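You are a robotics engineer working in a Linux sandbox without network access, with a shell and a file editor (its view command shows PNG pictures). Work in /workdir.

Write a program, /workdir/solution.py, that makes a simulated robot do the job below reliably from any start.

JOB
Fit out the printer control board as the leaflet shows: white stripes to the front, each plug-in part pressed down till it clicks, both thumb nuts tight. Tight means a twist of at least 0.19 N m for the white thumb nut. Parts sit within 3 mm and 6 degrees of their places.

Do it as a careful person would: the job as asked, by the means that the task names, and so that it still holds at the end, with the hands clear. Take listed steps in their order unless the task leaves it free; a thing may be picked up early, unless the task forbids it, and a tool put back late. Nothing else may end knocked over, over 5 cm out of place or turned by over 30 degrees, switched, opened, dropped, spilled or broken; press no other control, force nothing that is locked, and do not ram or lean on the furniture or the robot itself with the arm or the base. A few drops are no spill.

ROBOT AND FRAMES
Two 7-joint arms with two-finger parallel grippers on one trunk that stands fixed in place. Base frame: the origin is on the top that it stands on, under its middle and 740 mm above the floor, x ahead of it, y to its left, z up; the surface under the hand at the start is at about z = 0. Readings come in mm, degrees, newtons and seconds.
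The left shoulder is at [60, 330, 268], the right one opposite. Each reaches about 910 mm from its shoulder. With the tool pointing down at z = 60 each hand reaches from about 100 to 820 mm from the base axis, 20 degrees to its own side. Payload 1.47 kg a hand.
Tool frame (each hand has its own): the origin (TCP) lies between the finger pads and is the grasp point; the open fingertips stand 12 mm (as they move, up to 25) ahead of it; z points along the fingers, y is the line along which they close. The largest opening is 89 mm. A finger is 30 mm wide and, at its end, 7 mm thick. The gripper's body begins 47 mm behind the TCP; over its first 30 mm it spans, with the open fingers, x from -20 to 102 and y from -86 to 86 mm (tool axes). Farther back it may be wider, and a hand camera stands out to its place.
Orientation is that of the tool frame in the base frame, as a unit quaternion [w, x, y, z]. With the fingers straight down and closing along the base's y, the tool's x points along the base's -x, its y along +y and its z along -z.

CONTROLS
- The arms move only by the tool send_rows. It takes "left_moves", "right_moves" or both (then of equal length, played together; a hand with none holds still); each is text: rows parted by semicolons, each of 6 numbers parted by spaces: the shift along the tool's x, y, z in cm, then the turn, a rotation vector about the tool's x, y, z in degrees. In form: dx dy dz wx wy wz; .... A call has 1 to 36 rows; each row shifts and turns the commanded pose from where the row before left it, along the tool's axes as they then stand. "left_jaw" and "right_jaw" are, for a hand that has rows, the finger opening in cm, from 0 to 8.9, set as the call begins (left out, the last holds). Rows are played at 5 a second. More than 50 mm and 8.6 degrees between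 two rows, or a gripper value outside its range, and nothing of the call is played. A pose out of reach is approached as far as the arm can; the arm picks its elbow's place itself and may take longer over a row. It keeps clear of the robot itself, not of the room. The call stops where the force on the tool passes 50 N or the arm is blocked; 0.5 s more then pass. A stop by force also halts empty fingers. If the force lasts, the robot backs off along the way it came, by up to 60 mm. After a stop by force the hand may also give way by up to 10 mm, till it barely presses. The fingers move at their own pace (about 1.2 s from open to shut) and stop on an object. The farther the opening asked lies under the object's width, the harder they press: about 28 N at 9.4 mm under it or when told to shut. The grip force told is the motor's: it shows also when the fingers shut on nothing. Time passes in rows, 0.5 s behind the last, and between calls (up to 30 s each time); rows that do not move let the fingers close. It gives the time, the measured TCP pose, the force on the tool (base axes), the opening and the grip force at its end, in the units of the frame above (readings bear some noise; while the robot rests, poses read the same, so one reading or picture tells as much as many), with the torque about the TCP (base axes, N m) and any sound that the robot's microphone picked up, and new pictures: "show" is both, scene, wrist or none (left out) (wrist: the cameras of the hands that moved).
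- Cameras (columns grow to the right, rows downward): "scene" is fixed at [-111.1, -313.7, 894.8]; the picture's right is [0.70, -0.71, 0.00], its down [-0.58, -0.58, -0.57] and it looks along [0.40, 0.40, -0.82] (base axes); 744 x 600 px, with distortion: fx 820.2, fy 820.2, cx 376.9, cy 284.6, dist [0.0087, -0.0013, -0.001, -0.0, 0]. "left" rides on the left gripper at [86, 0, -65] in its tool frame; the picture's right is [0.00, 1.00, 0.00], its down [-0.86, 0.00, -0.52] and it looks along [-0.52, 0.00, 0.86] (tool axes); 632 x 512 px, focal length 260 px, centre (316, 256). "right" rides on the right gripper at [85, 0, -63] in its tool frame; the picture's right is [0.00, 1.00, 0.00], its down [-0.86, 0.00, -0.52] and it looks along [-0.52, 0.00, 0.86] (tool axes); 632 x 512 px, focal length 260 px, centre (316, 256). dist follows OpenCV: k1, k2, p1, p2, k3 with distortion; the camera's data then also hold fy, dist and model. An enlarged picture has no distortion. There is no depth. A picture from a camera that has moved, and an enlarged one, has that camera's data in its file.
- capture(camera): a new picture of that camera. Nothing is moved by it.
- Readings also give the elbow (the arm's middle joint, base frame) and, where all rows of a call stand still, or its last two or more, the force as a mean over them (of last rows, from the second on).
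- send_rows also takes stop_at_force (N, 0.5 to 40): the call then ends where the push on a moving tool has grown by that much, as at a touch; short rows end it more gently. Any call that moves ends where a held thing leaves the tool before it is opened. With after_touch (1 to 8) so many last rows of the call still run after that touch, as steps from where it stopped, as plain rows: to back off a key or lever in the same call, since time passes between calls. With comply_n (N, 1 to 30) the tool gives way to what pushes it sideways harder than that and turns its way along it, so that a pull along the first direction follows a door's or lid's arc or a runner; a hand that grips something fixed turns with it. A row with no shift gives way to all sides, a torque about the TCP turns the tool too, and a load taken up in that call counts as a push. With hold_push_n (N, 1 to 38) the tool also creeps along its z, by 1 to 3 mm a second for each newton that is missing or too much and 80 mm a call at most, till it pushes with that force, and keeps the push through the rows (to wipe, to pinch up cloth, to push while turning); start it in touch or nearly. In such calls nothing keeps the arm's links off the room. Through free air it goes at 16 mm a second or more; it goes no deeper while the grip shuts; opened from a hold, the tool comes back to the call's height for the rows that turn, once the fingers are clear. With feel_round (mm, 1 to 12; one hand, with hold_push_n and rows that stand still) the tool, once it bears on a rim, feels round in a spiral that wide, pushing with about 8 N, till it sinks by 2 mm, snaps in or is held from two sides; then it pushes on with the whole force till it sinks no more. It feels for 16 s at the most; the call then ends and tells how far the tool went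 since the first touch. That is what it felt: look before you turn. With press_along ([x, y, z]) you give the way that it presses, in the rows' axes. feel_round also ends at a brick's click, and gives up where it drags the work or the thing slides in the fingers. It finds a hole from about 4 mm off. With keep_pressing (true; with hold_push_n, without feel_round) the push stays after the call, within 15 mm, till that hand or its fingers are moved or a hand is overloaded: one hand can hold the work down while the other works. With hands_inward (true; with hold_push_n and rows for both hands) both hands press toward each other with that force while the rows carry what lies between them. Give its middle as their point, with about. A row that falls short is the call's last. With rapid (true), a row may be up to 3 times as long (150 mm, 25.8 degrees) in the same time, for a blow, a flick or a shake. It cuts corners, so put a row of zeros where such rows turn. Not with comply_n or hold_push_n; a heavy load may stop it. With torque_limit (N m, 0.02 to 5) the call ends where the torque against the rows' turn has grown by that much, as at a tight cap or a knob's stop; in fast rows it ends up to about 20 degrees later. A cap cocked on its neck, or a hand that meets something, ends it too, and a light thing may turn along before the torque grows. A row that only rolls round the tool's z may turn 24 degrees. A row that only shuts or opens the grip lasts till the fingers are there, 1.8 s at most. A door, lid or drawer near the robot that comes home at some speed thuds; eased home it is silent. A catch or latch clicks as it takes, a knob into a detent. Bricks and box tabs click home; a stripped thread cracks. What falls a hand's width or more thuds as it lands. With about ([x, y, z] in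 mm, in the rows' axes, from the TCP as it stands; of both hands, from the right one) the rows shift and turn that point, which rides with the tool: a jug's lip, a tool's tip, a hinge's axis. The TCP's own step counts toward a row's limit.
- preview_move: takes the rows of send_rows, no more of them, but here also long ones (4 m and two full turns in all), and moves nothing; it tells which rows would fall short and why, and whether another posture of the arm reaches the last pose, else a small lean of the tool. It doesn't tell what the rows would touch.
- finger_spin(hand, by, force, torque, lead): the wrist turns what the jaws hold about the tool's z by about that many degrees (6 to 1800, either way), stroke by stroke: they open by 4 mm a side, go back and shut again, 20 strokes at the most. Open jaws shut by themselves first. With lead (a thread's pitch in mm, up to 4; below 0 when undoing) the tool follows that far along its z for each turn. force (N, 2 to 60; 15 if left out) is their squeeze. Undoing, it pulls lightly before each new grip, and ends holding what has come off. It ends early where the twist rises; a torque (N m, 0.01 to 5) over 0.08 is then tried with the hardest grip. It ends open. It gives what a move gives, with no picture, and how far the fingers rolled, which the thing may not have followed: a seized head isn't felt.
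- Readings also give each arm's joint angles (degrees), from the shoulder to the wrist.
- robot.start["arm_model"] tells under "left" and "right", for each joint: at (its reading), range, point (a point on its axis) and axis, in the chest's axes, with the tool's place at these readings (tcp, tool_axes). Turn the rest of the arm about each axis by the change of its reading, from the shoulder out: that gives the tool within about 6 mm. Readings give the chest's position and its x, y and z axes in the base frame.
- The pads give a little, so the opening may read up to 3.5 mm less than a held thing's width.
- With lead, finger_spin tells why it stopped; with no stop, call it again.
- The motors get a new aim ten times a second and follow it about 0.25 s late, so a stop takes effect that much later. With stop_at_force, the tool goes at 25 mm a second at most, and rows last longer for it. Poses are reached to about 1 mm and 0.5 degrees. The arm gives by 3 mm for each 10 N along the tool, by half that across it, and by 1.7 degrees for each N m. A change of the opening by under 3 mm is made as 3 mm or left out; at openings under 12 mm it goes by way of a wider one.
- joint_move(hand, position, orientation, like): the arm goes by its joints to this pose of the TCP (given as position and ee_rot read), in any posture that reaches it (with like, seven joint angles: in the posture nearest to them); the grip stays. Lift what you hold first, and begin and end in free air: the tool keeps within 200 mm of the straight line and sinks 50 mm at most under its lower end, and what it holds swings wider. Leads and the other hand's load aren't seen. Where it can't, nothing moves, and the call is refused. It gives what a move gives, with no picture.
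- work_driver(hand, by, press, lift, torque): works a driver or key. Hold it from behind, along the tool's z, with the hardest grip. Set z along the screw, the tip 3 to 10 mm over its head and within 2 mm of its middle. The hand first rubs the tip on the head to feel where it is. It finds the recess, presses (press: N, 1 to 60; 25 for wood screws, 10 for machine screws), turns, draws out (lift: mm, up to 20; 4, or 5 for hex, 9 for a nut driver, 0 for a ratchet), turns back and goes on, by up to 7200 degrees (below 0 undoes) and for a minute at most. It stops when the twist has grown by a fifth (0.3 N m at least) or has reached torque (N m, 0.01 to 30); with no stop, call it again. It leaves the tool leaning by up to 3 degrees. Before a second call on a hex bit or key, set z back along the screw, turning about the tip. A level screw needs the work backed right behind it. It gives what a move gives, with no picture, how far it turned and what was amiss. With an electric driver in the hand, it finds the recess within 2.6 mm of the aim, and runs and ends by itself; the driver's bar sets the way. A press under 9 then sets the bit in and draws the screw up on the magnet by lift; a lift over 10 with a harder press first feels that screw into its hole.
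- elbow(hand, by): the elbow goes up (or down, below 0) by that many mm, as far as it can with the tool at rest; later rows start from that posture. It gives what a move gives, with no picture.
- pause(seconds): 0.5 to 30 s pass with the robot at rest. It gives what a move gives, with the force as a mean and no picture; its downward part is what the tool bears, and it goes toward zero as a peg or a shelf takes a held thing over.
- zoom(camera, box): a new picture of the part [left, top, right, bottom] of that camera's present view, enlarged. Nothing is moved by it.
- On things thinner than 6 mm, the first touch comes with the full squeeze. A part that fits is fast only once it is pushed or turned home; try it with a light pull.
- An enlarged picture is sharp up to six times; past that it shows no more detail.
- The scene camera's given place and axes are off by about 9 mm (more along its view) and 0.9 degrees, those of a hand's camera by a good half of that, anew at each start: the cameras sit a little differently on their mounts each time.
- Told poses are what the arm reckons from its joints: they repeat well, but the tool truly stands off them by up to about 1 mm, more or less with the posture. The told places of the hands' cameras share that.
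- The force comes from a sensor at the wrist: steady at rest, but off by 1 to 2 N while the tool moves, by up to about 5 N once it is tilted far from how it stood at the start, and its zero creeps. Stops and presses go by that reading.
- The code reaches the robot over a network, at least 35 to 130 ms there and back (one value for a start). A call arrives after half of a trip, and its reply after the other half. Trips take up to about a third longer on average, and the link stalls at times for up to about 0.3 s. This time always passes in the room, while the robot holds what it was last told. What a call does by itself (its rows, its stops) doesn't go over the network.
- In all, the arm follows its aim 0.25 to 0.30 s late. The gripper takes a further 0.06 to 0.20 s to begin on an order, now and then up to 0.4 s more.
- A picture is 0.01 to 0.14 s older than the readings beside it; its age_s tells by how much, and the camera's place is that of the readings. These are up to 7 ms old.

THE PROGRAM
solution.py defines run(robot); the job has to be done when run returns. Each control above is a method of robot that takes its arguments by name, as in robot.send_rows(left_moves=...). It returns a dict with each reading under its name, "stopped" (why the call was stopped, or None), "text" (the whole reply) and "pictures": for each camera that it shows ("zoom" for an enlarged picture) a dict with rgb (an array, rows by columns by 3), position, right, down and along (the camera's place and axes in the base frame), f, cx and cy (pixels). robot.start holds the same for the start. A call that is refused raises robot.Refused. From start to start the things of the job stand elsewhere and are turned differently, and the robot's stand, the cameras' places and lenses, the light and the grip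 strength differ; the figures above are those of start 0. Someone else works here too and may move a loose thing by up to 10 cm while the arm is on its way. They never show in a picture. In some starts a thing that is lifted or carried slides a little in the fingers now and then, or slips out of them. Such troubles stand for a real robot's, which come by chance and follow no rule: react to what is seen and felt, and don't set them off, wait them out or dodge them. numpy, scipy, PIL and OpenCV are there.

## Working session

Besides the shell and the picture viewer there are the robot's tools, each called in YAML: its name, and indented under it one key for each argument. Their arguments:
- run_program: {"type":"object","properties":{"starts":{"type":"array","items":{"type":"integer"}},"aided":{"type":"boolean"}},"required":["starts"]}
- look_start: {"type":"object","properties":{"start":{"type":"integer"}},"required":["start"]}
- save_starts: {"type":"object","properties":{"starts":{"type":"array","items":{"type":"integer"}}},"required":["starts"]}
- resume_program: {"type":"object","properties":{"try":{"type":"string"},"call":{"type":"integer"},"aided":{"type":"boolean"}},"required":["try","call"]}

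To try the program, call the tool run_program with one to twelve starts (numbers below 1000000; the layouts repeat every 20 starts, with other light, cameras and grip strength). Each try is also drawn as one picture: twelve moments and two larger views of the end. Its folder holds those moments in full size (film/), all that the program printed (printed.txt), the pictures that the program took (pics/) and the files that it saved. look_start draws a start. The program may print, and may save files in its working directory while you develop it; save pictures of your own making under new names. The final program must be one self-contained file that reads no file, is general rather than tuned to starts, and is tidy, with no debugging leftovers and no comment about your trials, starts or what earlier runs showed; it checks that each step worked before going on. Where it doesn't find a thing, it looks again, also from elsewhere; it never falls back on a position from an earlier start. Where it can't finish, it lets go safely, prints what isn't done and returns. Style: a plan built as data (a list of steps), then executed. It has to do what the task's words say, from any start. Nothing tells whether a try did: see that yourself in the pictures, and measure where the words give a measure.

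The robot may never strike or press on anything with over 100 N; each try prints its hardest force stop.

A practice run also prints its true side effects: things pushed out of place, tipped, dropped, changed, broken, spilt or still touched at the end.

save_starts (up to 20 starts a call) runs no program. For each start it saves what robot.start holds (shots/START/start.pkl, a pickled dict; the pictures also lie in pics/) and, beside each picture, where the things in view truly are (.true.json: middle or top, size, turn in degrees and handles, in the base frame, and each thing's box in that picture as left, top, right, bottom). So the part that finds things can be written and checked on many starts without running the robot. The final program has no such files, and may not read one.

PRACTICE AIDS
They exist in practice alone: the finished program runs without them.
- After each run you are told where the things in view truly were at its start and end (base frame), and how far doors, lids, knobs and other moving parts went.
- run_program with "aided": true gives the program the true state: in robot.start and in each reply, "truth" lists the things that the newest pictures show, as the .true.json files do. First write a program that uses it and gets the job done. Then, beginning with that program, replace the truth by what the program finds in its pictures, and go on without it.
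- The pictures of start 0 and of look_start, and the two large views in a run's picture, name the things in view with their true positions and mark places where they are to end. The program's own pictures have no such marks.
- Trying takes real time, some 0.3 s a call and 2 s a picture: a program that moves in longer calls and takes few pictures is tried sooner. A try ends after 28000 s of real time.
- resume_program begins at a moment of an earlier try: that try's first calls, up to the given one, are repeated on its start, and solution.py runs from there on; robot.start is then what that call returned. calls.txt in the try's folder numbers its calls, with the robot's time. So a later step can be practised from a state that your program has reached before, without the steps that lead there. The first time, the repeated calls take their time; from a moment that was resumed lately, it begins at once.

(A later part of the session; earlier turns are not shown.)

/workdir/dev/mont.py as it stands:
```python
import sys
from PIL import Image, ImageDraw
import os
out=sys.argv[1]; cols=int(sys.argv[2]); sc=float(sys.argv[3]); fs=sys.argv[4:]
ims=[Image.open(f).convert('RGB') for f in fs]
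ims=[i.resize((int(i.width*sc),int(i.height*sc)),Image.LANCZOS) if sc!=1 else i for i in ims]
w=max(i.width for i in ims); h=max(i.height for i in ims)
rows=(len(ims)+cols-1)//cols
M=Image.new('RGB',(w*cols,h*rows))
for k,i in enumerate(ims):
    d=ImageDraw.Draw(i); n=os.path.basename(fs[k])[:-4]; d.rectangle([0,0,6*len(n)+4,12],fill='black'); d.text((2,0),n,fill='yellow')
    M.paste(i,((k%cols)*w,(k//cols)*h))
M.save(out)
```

```bash
cd /workdir; cat runs/006*/printed.txt | cut -c1-260 ; grep "^T[01]" runs/007*/printed.txt;  P=runs/006_start0/pics; ls $P/*.png | xargs -n1 basename | tr '\n' ' '
```

```text
T0 1798330205.8064437
JM right asked [ 84.2 -32.2 -19.7 164.  -14.1  47.6 -73. ] got [82.3, -32.1, -17.6, 164.0, -12.6, 47.5, -74.1] err [-0.5 -0.3  0.5] dt 2.1 dq 67.0 real 0.5 None
['clock: 2.1']
right err [ 0.4 -0.3 -0.6] 0.36 t 3.0 [84.1, -12.7, -20.9, 168.3, -10.9, 24.2, -76.4]
STOP stopped in row 25 (right hand): the force on the tool changed by as much as was asked; the commanded pose now lies on the row's line, as far along as the tool got
88 83.2 4.0 [170.5, -79.3, 14.4] [0.3, -1.7, 6.3] stopped in row 25 (right hand): the force on the tool changed by as much as was asked; the commanded pose now lies on the row's line, as far along as the tool got 8.7
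STOP stopped in row 1 (right hand): the held thing left the tool; the commanded pose is now the measured one
right err [-0.7 -0.3 -2.9] 0.15 t 9.4 [83.8, -12.3, -20.5, 168.7, -11.0, 23.1, -76.3]
right err [0.2 0.2 0.3] 0.15 t 10.7 [83.6, -13.0, -20.4, 168.5, -11.1, 24.0, -76.3]
STOP stopped in row 18 (right hand): the force on the tool changed by as much as was asked; the commanded pose now lies on the row's line, as far along as the tool got
60 59.6 0.2 [170.3, -79.5, 21.3] [0.0, 0.0, 0.8] stopped in row 18 (right hand): the force on the tool changed by as much as was asked; the commanded pose now lies on the row's line, as far along as the tool got 14.8
right err [-0.5 -1.1  0.4] 0.25 t 15.6 [83.2, -13.3, -20.0, 168.9, -11.2, 23.9, -76.2]
right err [ 0.5 -0.1 -0.9] 0.42 t 16.9 [83.7, -12.5, -20.5, 168.2, -10.2, 24.2, -77.1]
STOP stopped in row 13 (right hand): the force on the tool changed by as much as was asked; the commanded pose now lies on the row's line, as far along as the tool got
40 39.6 0.0 [170.5, -80.0, 24.4] [-0.1, 0.0, 0.2] stopped in row 13 (right hand): the force on the tool changed by as much as was asked; the commanded pose now lies on the row's line, as far along as the tool got 20.0
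right err [-0.3 -0.2 -0.3] 0.4 t 20.7 [83.1, -12.9, -19.8, 168.6, -10.9, 23.8, -75.9]
right err [ 0.5  0.5 -0.2] 0.27 t 22.0 [83.1, -12.6, -19.7, 168.3, -11.1, 24.0, -76.1]
STOP stopped in row 14 (right hand): the force on the tool changed by as much as was asked; the commanded pose now lies on the row's line, as far along as the tool got
30 29.6 0.2 [170.1, -79.5, 25.0] [-0.2, 0.0, 0.6] stopped in row 14 (right hand): the force on the tool changed by as much as was asked; the commanded pose now lies on the row's line, as far along as the tool got 25.3
right err [-0.3 -0.2 -0.5] 0.25 t 26.1 [82.9, -12.8, -19.4, 168.6, -11.1, 23.9, -76.0]
right err [0.1 0.2 0.4] 0.58 t 27.4 [83.4, -12.9, -20.2, 168.2, -9.8, 24.6, -77.5]
STOP stopped in row 13 (right hand): the force on the tool changed by as much as was asked; the commanded pose now lies on the row's line, as far along as the tool got
20 19.6 0.0 [170.2, -79.6, 25.6] [0.1, 0.0, 0.1] stopped in row 13 (right hand): the force on the tool changed by as much as was asked; the commanded pose now lies on the row's line, as far along as the tool got 30.5
right err [ 0.   0.1 -0.3] 0.27 t 31.3 [83.0, -12.9, -19.7, 168.7, -10.3, 23.7, -77.0]
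right err [ 0.   0.3 -0.3] 0.46 t 32.5 [82.7, -12.7, -19.1, 168.4, -10.9, 24.0, -75.7]
STOP stopped in row 13 (right hand): the force on the tool changed by as much as was asked; the commanded pose now lies on the row's line, as far along as the tool got
10 9.2 0.4 [170.3, -80.3, 25.2] [-0.1, -0.2, 0.4] stopped in row 13 (right hand): the force on the tool changed by as much as was asked; the commanded pose now lies on the row's line, as far along as the tool got 35.7
right err [ 0.1 -0.8  0.4] 0.27 t 36.5 [82.4, -13.1, -19.0, 168.7, -11.1, 24.1, -76.2]
right err [-0.8  0.5 -0.8] 0.27 t 37.8 [82.9, -12.7, -19.4, 168.7, -10.1, 23.5, -77.0]
STOP stopped in row 14 (right hand): the force on the tool changed by as much as was asked; the commanded pose now lies on the row's line, as far along as the tool got
0 0.0 20.7 [169.4, -79.3, 24.6] [-0.2, -0.3, 0.7] stopped in row 14 (right hand): the force on the tool changed by as much as was asked; the commanded pose now lies on the row's line, as far along as the tool got 41.0
right err [-0.4 -0.3 -0.7] 0.27 t 41.8 [82.5, -12.9, -19.3, 168.8, -10.1, 23.5, -77.1]
right err [ 0.3 -0.2  0.3] 0.42 t 43.0 [80.1, -36.0, -14.1, 161.4, -10.6, 54.1, -75.2]
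JM right asked [ 58.4 -40.9 -32.5 159.5  30.7  37.1  96.7] got [58.2, -40.8, -32.4, 159.3, 30.7, 37.5, 96.5] err [-0.1 -0.3  0.3] dt 4.1 dq 172.0 real 1.0 None
JM left asked [ 83.3 -23.4 -42.6 156.1  59.4  20.9  76.2] got [82.9, -23.4, -42.3, 156.1, 59.8, 21.1, 75.7] err [0.2 0.2 0.2] dt 4.9 dq 213.0 real 1.3 None
right err [ 0.5 -0.2 -0.5] 0.26 t 54.7 [59.4, -39.8, -31.9, 159.1, 32.0, 35.9, 96.8]
None [0.3, -0.4, 0.1] [0.2, 0.1, 0.0] [330.1, 17.8, 167.7] ['clock: 54.7', "right joints allow a turn about the tool's z of: [90.0, -340.0]"]
right err [-0.4 -0.3  0.3] 0.26 t 55.5 [65.8, -35.2, -33.8, 159.3, 37.8, 29.8, 93.2]
None [0.0, -0.3, 0.2] [0.2, 0.1, 0.2] [330.1, 17.7, 167.7] ['clock: 55.5', "right joints allow a turn about the tool's z of: [90.0, -340.0]"]
right err [0.2 1.3 0.7] 0.42 t 56.3 [73.3, -32.1, -38.3, 158.6, 42.0, 25.6, 89.6]
None [0.4, -0.3, 0.0] [0.2, 0.0, 0.3] [329.9, 17.5, 167.6] ['clock: 56.3', "right joints allow a turn about the tool's z of: [100.0, -340.0]"]
right err [-0.2 -0.6 -1.1] 0.34 t 57.1 [76.0, -30.6, -39.3, 158.8, 44.5, 23.2, 87.7]
None [0.4, -0.5, -0.1] [0.3, 0.1, 0.2] [330.0, 17.6, 167.6] ['clock: 57.1', "right joints allow a turn about the tool's z of: [100.0, -340.0]"]
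right err [0.  0.1 0.3] 0.34 t 57.9 [79.3, -28.9, -40.9, 158.1, 47.6, 21.4, 85.9]
None [0.3, -0.3, 0.2] [0.3, -0.1, 0.1] [330.0, 17.5, 167.7] ['clock: 57.9', "right joints allow a turn about the tool's z of: [100.0, -340.0]"]
right err [ 1.  -0.  -0.7] 0.37 t 59.1 [53.6, -44.7, -32.0, 158.1, 26.4, 43.5, 99.4]
JM left asked [  76.5  -12.3  -31.   141.9   -8.4   48.9 -128.4] got [77.1, -12.4, -31.6, 142.0, -8.5, 48.9, -128.3] err [-0.3 -0.1 -0.1] dt 4.8 dq 204.0 real 1.3 None
right err [ 0.   0.6 -0.4] 0.49 t 65.4 [45.8, -51.9, -36.6, 156.9, 22.5, 54.4, 95.7]
left err [ 0.5  0.6 -0.3] 0.16 t 67.1 [77.0, -12.4, -31.7, 142.0, -8.5, 48.9, -128.4]
left err [-0.2 -0.9 -0.1] 0.23 t 70.1 [64.6, -11.1, -19.3, 142.0, -4.9, 48.6, -41.2]
left err [ 0.6  1.  -0.1] 0.28 t 75.2 [71.3, -11.7, -26.0, 141.9, -7.0, 48.9, -129.7]
left err [-1.  -0.9 -0.3] 0.3 t 78.2 [63.5, -10.9, -18.2, 141.8, -4.3, 49.0, -41.3]
T1 1798330231.0715659
T0 1798330205.9682803
JM right asked [ 84.2 -32.2 -19.7 164.  -14.1  47.6 -73. ] got [82.3, -31.9, -17.4, 164.0, -12.8, 47.3, -73.8] err [0.  0.4 0.2] dt 2.2 dq 69.0 real 0.6 None
['clock: 2.2']
right err [ 0.1 -0.6 -0.6] 0.26 t 3.2 [84.0, -12.8, -20.9, 168.4, -11.0, 24.2, -76.4]
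STOP stopped in row 26 (right hand): the force on the tool changed by as much as was asked; the commanded pose now lies on the row's line, as far along as the tool got
88 83.2 4.2 [170.0, -79.7, 14.5] [-0.6, -2.4, 7.9] stopped in row 26 (right hand): the force on the tool changed by as much as was asked; the commanded pose now lies on the row's line, as far along as the tool got 9.0
right err [-0.6 -0.4 -2.9] 0.12 t 9.8 [83.7, -12.3, -20.5, 168.8, -10.9, 23.1, -76.3]
right err [ 0.4 -0.2  0.2] 0.02 t 11.1 [83.6, -13.1, -20.5, 168.5, -11.1, 24.2, -76.3]
STOP stopped in row 18 (right hand): the force on the tool changed by as much as was asked; the commanded pose now lies on the row's line, as far along as the tool got
60 60.0 0.1 [170.2, -79.9, 21.0] [-0.3, 0.3, 0.9] stopped in row 18 (right hand): the force on the tool changed by as much as was asked; the commanded pose now lies on the row's line, as far along as the tool got 15.4
right err [ 0.1 -0.7 -0.5] 0.09 t 16.2 [83.3, -13.0, -20.2, 168.6, -11.0, 24.0, -76.4]
right err [-0.1  0.6  0.1] 0.09 t 17.6 [83.5, -12.8, -20.1, 168.4, -10.8, 24.1, -76.4]
STOP stopped in row 15 (right hand): the force on the tool changed by as much as was asked; the commanded pose now lies on the row's line, as far along as the tool got
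40 40.0 0.1 [170.2, -79.3, 24.1] [0.2, -0.2, 0.6] stopped in row 15 (right hand): the force on the tool changed by as much as was asked; the commanded pose now lies on the row's line, as far along as the tool got 21.1
right err [-0.1 -0.6  0.4] 0.09 t 22.0 [83.1, -13.2, -19.9, 168.6, -10.9, 24.1, -76.5]
right err [-0.1  0.3 -0.6] 0.09 t 23.3 [83.3, -12.6, -19.9, 168.4, -10.6, 23.8, -76.5]
STOP stopped in row 13 (right hand): the force on the tool changed by as much as was asked; the commanded pose now lies on the row's line, as far along as the tool got
30 30.0 0.2 [170.1, -79.5, 25.0] [0.0, -0.1, 0.5] stopped in row 13 (right hand): the force on the tool changed by as much as was asked; the commanded pose now lies on the row's line, as far along as the tool got 26.5
right err [-0.8 -0.3  0.2] 0.44 t 27.3 [83.2, -13.0, -19.9, 168.5, -10.1, 24.2, -76.7]
right err [ 0.7 -0.3 -0.1] 0.31 t 28.7 [82.7, -12.9, -19.5, 168.6, -11.0, 23.9, -76.1]
STOP stopped in row 13 (right hand): the force on the tool changed by as much as was asked; the commanded pose now lies on the row's line, as far along as the tool got
20 20.0 0.0 [170.4, -79.7, 25.4] [0.1, 0.2, 0.4] stopped in row 13 (right hand): the force on the tool changed by as much as was asked; the commanded pose now lies on the row's line, as far along as the tool got 31.8
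right err [ 0.3 -0.2 -0.2] 0.52 t 32.6 [83.1, -12.7, -19.9, 168.4, -9.9, 24.1, -77.6]
right err [-0.3  0.1  0. ] 0.21 t 34.0 [82.7, -12.9, -19.1, 168.6, -10.8, 23.9, -76.0]
STOP stopped in row 13 (right hand): the force on the tool changed by as much as was asked; the commanded pose now lies on the row's line, as far along as the tool got
10 10.0 0.0 [169.9, -79.9, 25.4] [-0.1, -0.5, 0.8] stopped in row 13 (right hand): the force on the tool changed by as much as was asked; the commanded pose now lies on the row's line, as far along as the tool got 37.3
right err [-0.3 -0.3 -0.8] 0.21 t 38.1 [82.4, -12.8, -19.0, 168.7, -10.7, 23.7, -76.1]
right err [0.1 0.3 0.5] 0.51 t 39.5 [82.7, -12.7, -19.1, 168.1, -10.3, 24.7, -76.8]
STOP stopped in row 14 (right hand): the force on the tool changed by as much as was asked; the commanded pose now lies on the row's line, as far along as the tool got
0 0.0 23.0 [170.4, -79.5, 24.5] [-0.2, -0.3, 0.9] stopped in row 14 (right hand): the force on the tool changed by as much as was asked; the commanded pose now lies on the row's line, as far along as the tool got 42.9
right err [ 0.6 -0.7 -0.1] 0.31 t 43.8 [82.4, -13.0, -19.2, 168.7, -10.0, 23.9, -77.3]
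right err [-0.4  0.4  0.1] 0.37 t 45.0 [80.0, -35.9, -14.0, 161.4, -10.2, 53.9, -75.1]
JM right asked [ 58.4 -40.9 -32.6 159.5  30.7  37.1  96.7] got [58.3, -41.0, -32.5, 159.5, 30.6, 37.0, 96.8] err [ 0.2 -0.2 -0.1] dt 4.2 dq 172.0 real 0.9 None
JM left asked [ 83.3 -23.4 -42.5 156.1  59.4  20.9  76.2] got [82.2, -23.1, -41.6, 156.1, 60.3, 21.3, 75.4] err [-0.3  0.1  0.2] dt 5.3 dq 231.0 real 1.4 None
right err [ 0.4  0.2 -0.2] 0.42 t 57.4 [59.7, -39.6, -32.3, 158.8, 31.7, 36.4, 97.0]
None [0.0, -0.1, 0.5] [-0.3, 0.4, 0.4] [329.8, 17.6, 168.1] ['clock: 57.4', "right joints allow a turn about the tool's z of: [90.0, -340.0]"]
right err [-0.5  0.1 -0. ] 0.21 t 58.2 [66.2, -35.3, -34.2, 159.4, 37.6, 29.7, 93.0]
None [0.1, -0.1, 0.3] [-0.3, 0.5, 0.3] [329.8, 17.5, 168.1] ['clock: 58.2', "right joints allow a turn about the tool's z of: [90.0, -340.0]"]
right err [ 0.  -0.2  0. ] 0.32 t 59.3 [72.1, -31.8, -37.2, 158.7, 42.9, 25.9, 89.0]
None [-0.2, 0.1, 0.3] [-0.3, 0.5, 0.3] [329.8, 17.6, 168.2] ['clock: 59.3', "right joints allow a turn about the tool's z of: [100.0, -340.0]"]
right err [ 0.1 -0.1  0.4] 0.31 t 60.2 [74.7, -30.2, -37.9, 158.5, 45.4, 23.8, 87.8]
None [-0.1, 0.2, 0.1] [-0.2, 0.4, 0.3] [329.9, 17.6, 168.2] ['clock: 60.2', "right joints allow a turn about the tool's z of: [100.0, -340.0]"]
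right err [-0.2 -0.1 -0.2] 0.31 t 61.0 [79.6, -28.8, -41.5, 157.8, 47.0, 21.9, 86.1]
None [0.1, -0.1, 0.5] [-0.3, 0.6, 0.3] [329.8, 17.6, 168.1] ['clock: 61.0', "right joints allow a turn about the tool's z of: [100.0, -340.0]"]
right err [-0.1 -0.3 -0.2] 0.43 t 62.5 [52.6, -44.9, -31.0, 158.5, 27.3, 43.5, 98.7]
JM left asked [  76.5  -12.2  -31.   141.9   -8.3   48.9 -128.4] got [75.8, -12.4, -30.3, 142.1, -8.5, 48.8, -128.4] err [-0.2  0.2  0.2] dt 4.9 dq 204.0 real 1.2 None
right err [-0.1  0.2  0.1] 0.34 t 68.9 [45.8, -52.1, -36.8, 157.1, 22.5, 54.3, 95.7]
left err [-0.2 -0.8  0. ] 0.38 t 70.8 [75.9, -12.0, -30.5, 141.7, -7.6, 49.1, -128.9]
left err [ 0.4  0.1 -0.5] 0.26 t 74.1 [63.6, -10.9, -18.4, 141.8, -4.7, 48.8, -41.4]
left err [ 0.2  0.4 -0.3] 0.43 t 79.5 [73.9, -12.2, -28.5, 142.2, -7.9, 48.6, -129.1]
left err [-0.2  0.6 -0.4] 0.47 t 82.8 [61.8, -11.2, -16.6, 142.4, -4.2, 48.2, -41.4]
T1 1798330232.2395933
000_left.png 000_right.png 000_scene.png 038_left.png 039_right.png 043_left.png 044_right.png 052_zoom.png 053_zoom.png 055_zoom.png 056_zoom.png 060_zoom.png 061_zoom.png 064_zoom.png 065_zoom.png grep: runs/007*/printed.txt: No such file or directory
```

```bash
cd /workdir; P=runs/006_start0/pics; python3 dev/mont.py view/a.png 3 0.9 $P/044_right.png $P/052_zoom.png $P/055_zoom.png $P/053_zoom.png $P/056_zoom.png $P/065_zoom.png
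```

```text
(no output)
```

View /workdir/view/a.png

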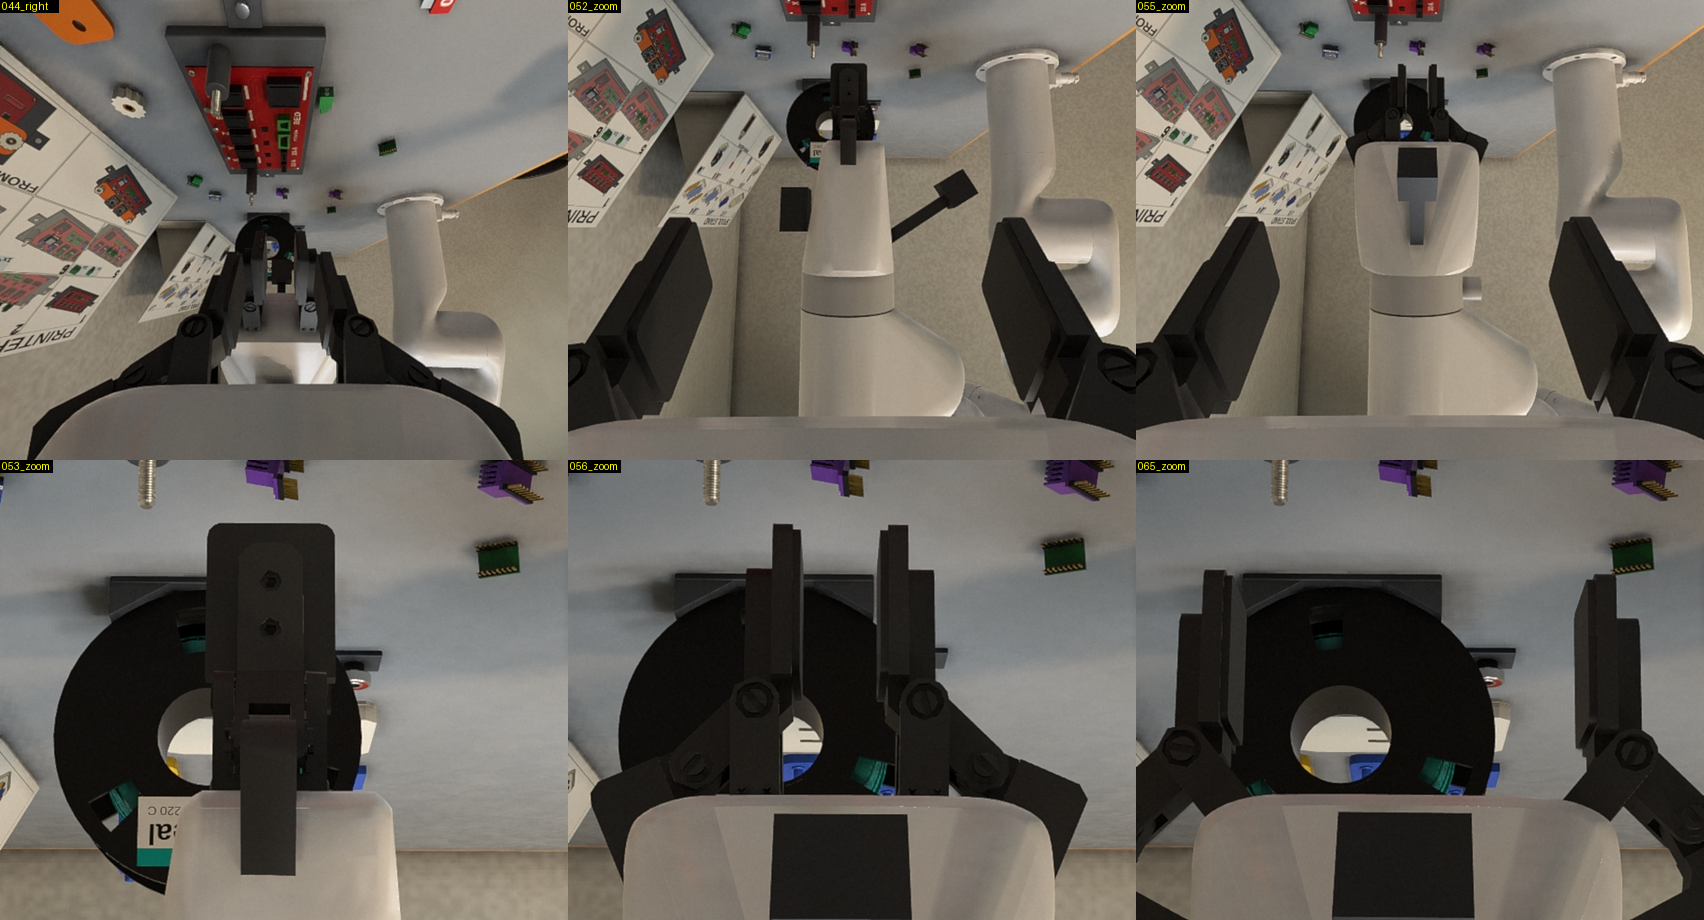

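```bash
cd /workdir; cat > dev/ba0.py <<'E'
import pickle,cv2,numpy as np
from scipy.spatial.transform import Rotation as Rot
from scipy.optimize import least_squares
np.set_printoptions(precision=2,suppress=True,linewidth=200)
P=pickle.load(open('runs/004_start0/pics.pkl','rb'))[:33]
def cam(p,d):
    R=np.array([p['right'],p['down'],p['along']]).T
    return R@Rot.from_rotvec(np.radians(d[3:])).as_matrix(),p['position']+R@d[:3]
def rect(p,d,z,x0=365,y0=80,s=6,W=260,H=140):
    R,c=cam(p,d); u,v=np.meshgrid(np.arange(W*s),np.arange(H*s))
    X=np.stack([x0+H/2-v/s,y0+W/2-u/s,0*u+z],-1); Y=(X-c)@R
    return cv2.remap(p['rgb'],(p['f']*Y[...,0]/Y[...,2]+p['cx']).astype('f4'),(p['f']*Y[...,1]/Y[...,2]+p['cy']).astype('f4'),cv2.INTER_LINEAR)
def hit(p,d,uv,z):
    R,c=cam(p,d); r=np.c_[(uv-[p['cx'],p['cy']])/p['f'],np.ones(len(uv))]@R.T
    return c+r*((z-c[2])/r[:,2])[:,None]
def proj(p,d,X):
    R,c=cam(p,d); Y=(X-c)@R; return Y[:,:2]/Y[:,2:]*p['f']+[p['cx'],p['cy']]
if __name__=='__main__':
    sift=cv2.SIFT_create(contrastThreshold=.03); F=[]
    for p in P:
        im=rect(p,np.zeros(6),11.6); k,de=sift.detectAndCompute(im[...,1],None)
        uv=np.array([a.pt for a in k]); X=np.c_[365+70-uv[:,1]/6,80+130-uv[:,0]/6,np.full(len(uv),11.6)]
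        F.append((X,de,proj(p,np.zeros(6),X)))
    M=[]
    for i in range(33):
        for j in range(i):
            if i//3==j//3: continue
            m=[a for a,b in cv2.BFMatcher().knnMatch(F[i][1],F[j][1],2) if a.distance<.7*b.distance]
            a=np.array([x.queryIdx for x in m],int); b=np.array([x.trainIdx for x in m],int)
            k=np.linalg.norm(F[i][0][a]-F[j][0][b],axis=1)<12; a=a[k]; b=b[k]
            if len(a)>12:
                H,k=cv2.estimateAffine2D(F[i][0][a,:2].copy(),F[j][0][b,:2].copy(),ransacReprojThreshold=.25); k=k[:,0]>0
                if k.sum()>10: M.append((i,j,F[i][2][a[k]][:25],F[j][2][b[k]][:25]))
    print(len(M))
    def D(x,i): return x[:6]+x[13+i//3*6:19+i//3*6] if i<18 else x[6:12]+x[13+i//3*6:19+i//3*6]
    def res(x):
        return np.concatenate([(hit(P[i],D(x,i),a,x[12])-hit(P[j],D(x,j),b,x[12]))[:,:2].ravel()/.3 for i,j,a,b in M]+[(x[13:].reshape(-1,6)/[.3,.3,.3,.06,.06,.06]).ravel(),x[:12]/5])
    x=np.zeros(13+66); x[12]=11.6
    r=least_squares(res,x,loss='soft_l1'); x=r.x
    print(x[:6],x[6:12],x[12]); print(x[13:].reshape(-1,6)); print(np.median(np.abs(r.fun))*.3)
    np.save('dev/ba0.npy',np.array([D(x,i) for i in range(33)]))
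    im=rect(P[3],D(x,3),x[12]); im2=rect(P[0],D(x,0),x[12])
    for I in (im,im2):
        for k in range(0,261,10): cv2.line(I,(k*6,0),(k*6,840),(0,255,255),1); cv2.putText(I,str(k-130),(k*6+2,12),0,.4,(255,255,0))
        for k in range(0,141,10): cv2.line(I,(0,k*6),(1560,k*6),(0,255,255),1); cv2.putText(I,str(70-k),(2,k*6-2),0,.4,(255,255,0))
    cv2.imwrite('view/a.png',im2[...,::-1])
E
time python3 dev/ba0.py
```

```text
276
[  0.61  -0.64 152.49  -0.05  -0.02   0.22] [  1.34   2.02 146.1   -0.33   0.06   0.26] 17.384641874843215
[[-0.34  0.27  0.11 -0.01 -0.01  0.01]
 [ 0.78  0.75 -0.18 -0.01  0.   -0.05]
 [-0.58 -0.09  0.5   0.04 -0.02 -0.02]
 [-0.03 -0.15  0.08  0.02 -0.04  0.02]
 [-0.05  0.03  0.    0.01  0.03  0.03]
 [ 1.14 -1.01 -0.58 -0.07  0.03 -0.  ]
 [ 0.9  -0.92 -0.73  0.02 -0.02  0.06]
 [ 0.14 -0.03  0.67  0.03  0.08 -0.01]
 [ 0.14 -0.47 -0.54 -0.02 -0.02  0.01]
 [-0.53  0.81  0.03 -0.   -0.01 -0.04]
 [-0.65  1.12  0.52 -0.02 -0.   -0.01]]
0.038238814714311786
real	0m48.835s
user	0m57.417s
sys	0m0.591s
```

View /workdir/view/a.png

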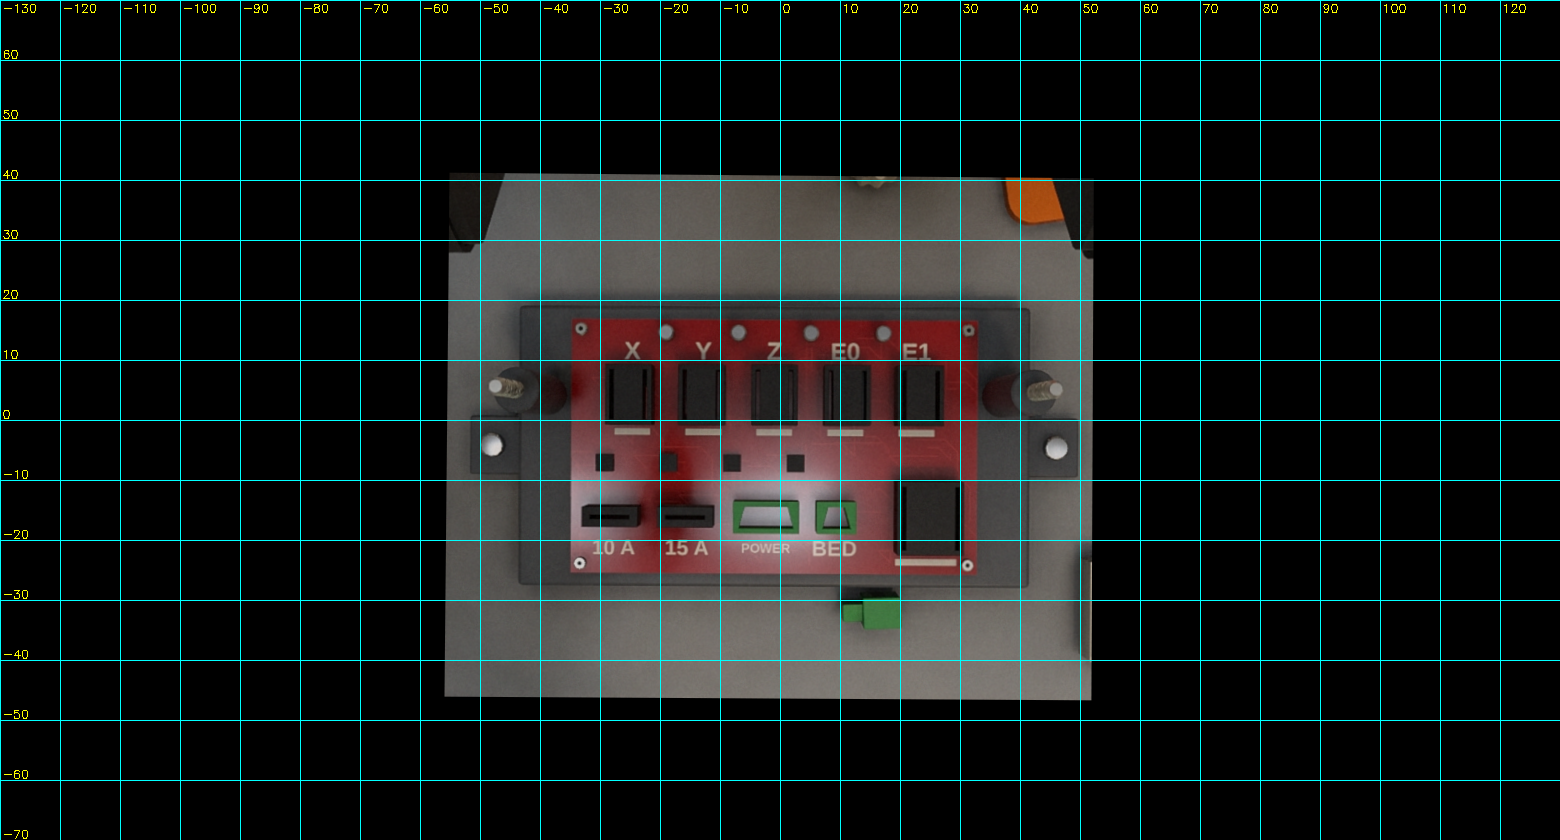

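```bash
cd /workdir; cat > dev/t2.py <<'E'
import sys; sys.path.insert(0,'dev')
from ba0 import *
I=rect(P[0],np.zeros(6),11.6)
I=np.clip((I/255.)**.7*255,0,255).astype('u1').copy()
for k in range(0,261,10): cv2.line(I,(k*6,0),(k*6,840),(0,255,255),1); cv2.putText(I,str(k-130),(k*6+2,12),0,.4,(255,255,0))
for k in range(0,141,10): cv2.line(I,(0,k*6),(1560,k*6),(0,255,255),1); cv2.putText(I,str(70-k),(2,k*6-2),0,.4,(255,255,0))
cv2.imwrite('view/a.png',I[...,::-1]); print(P[0]['position'])
E
python3 dev/t2.py
```

```text
[364.2  81.3 286.4]
```

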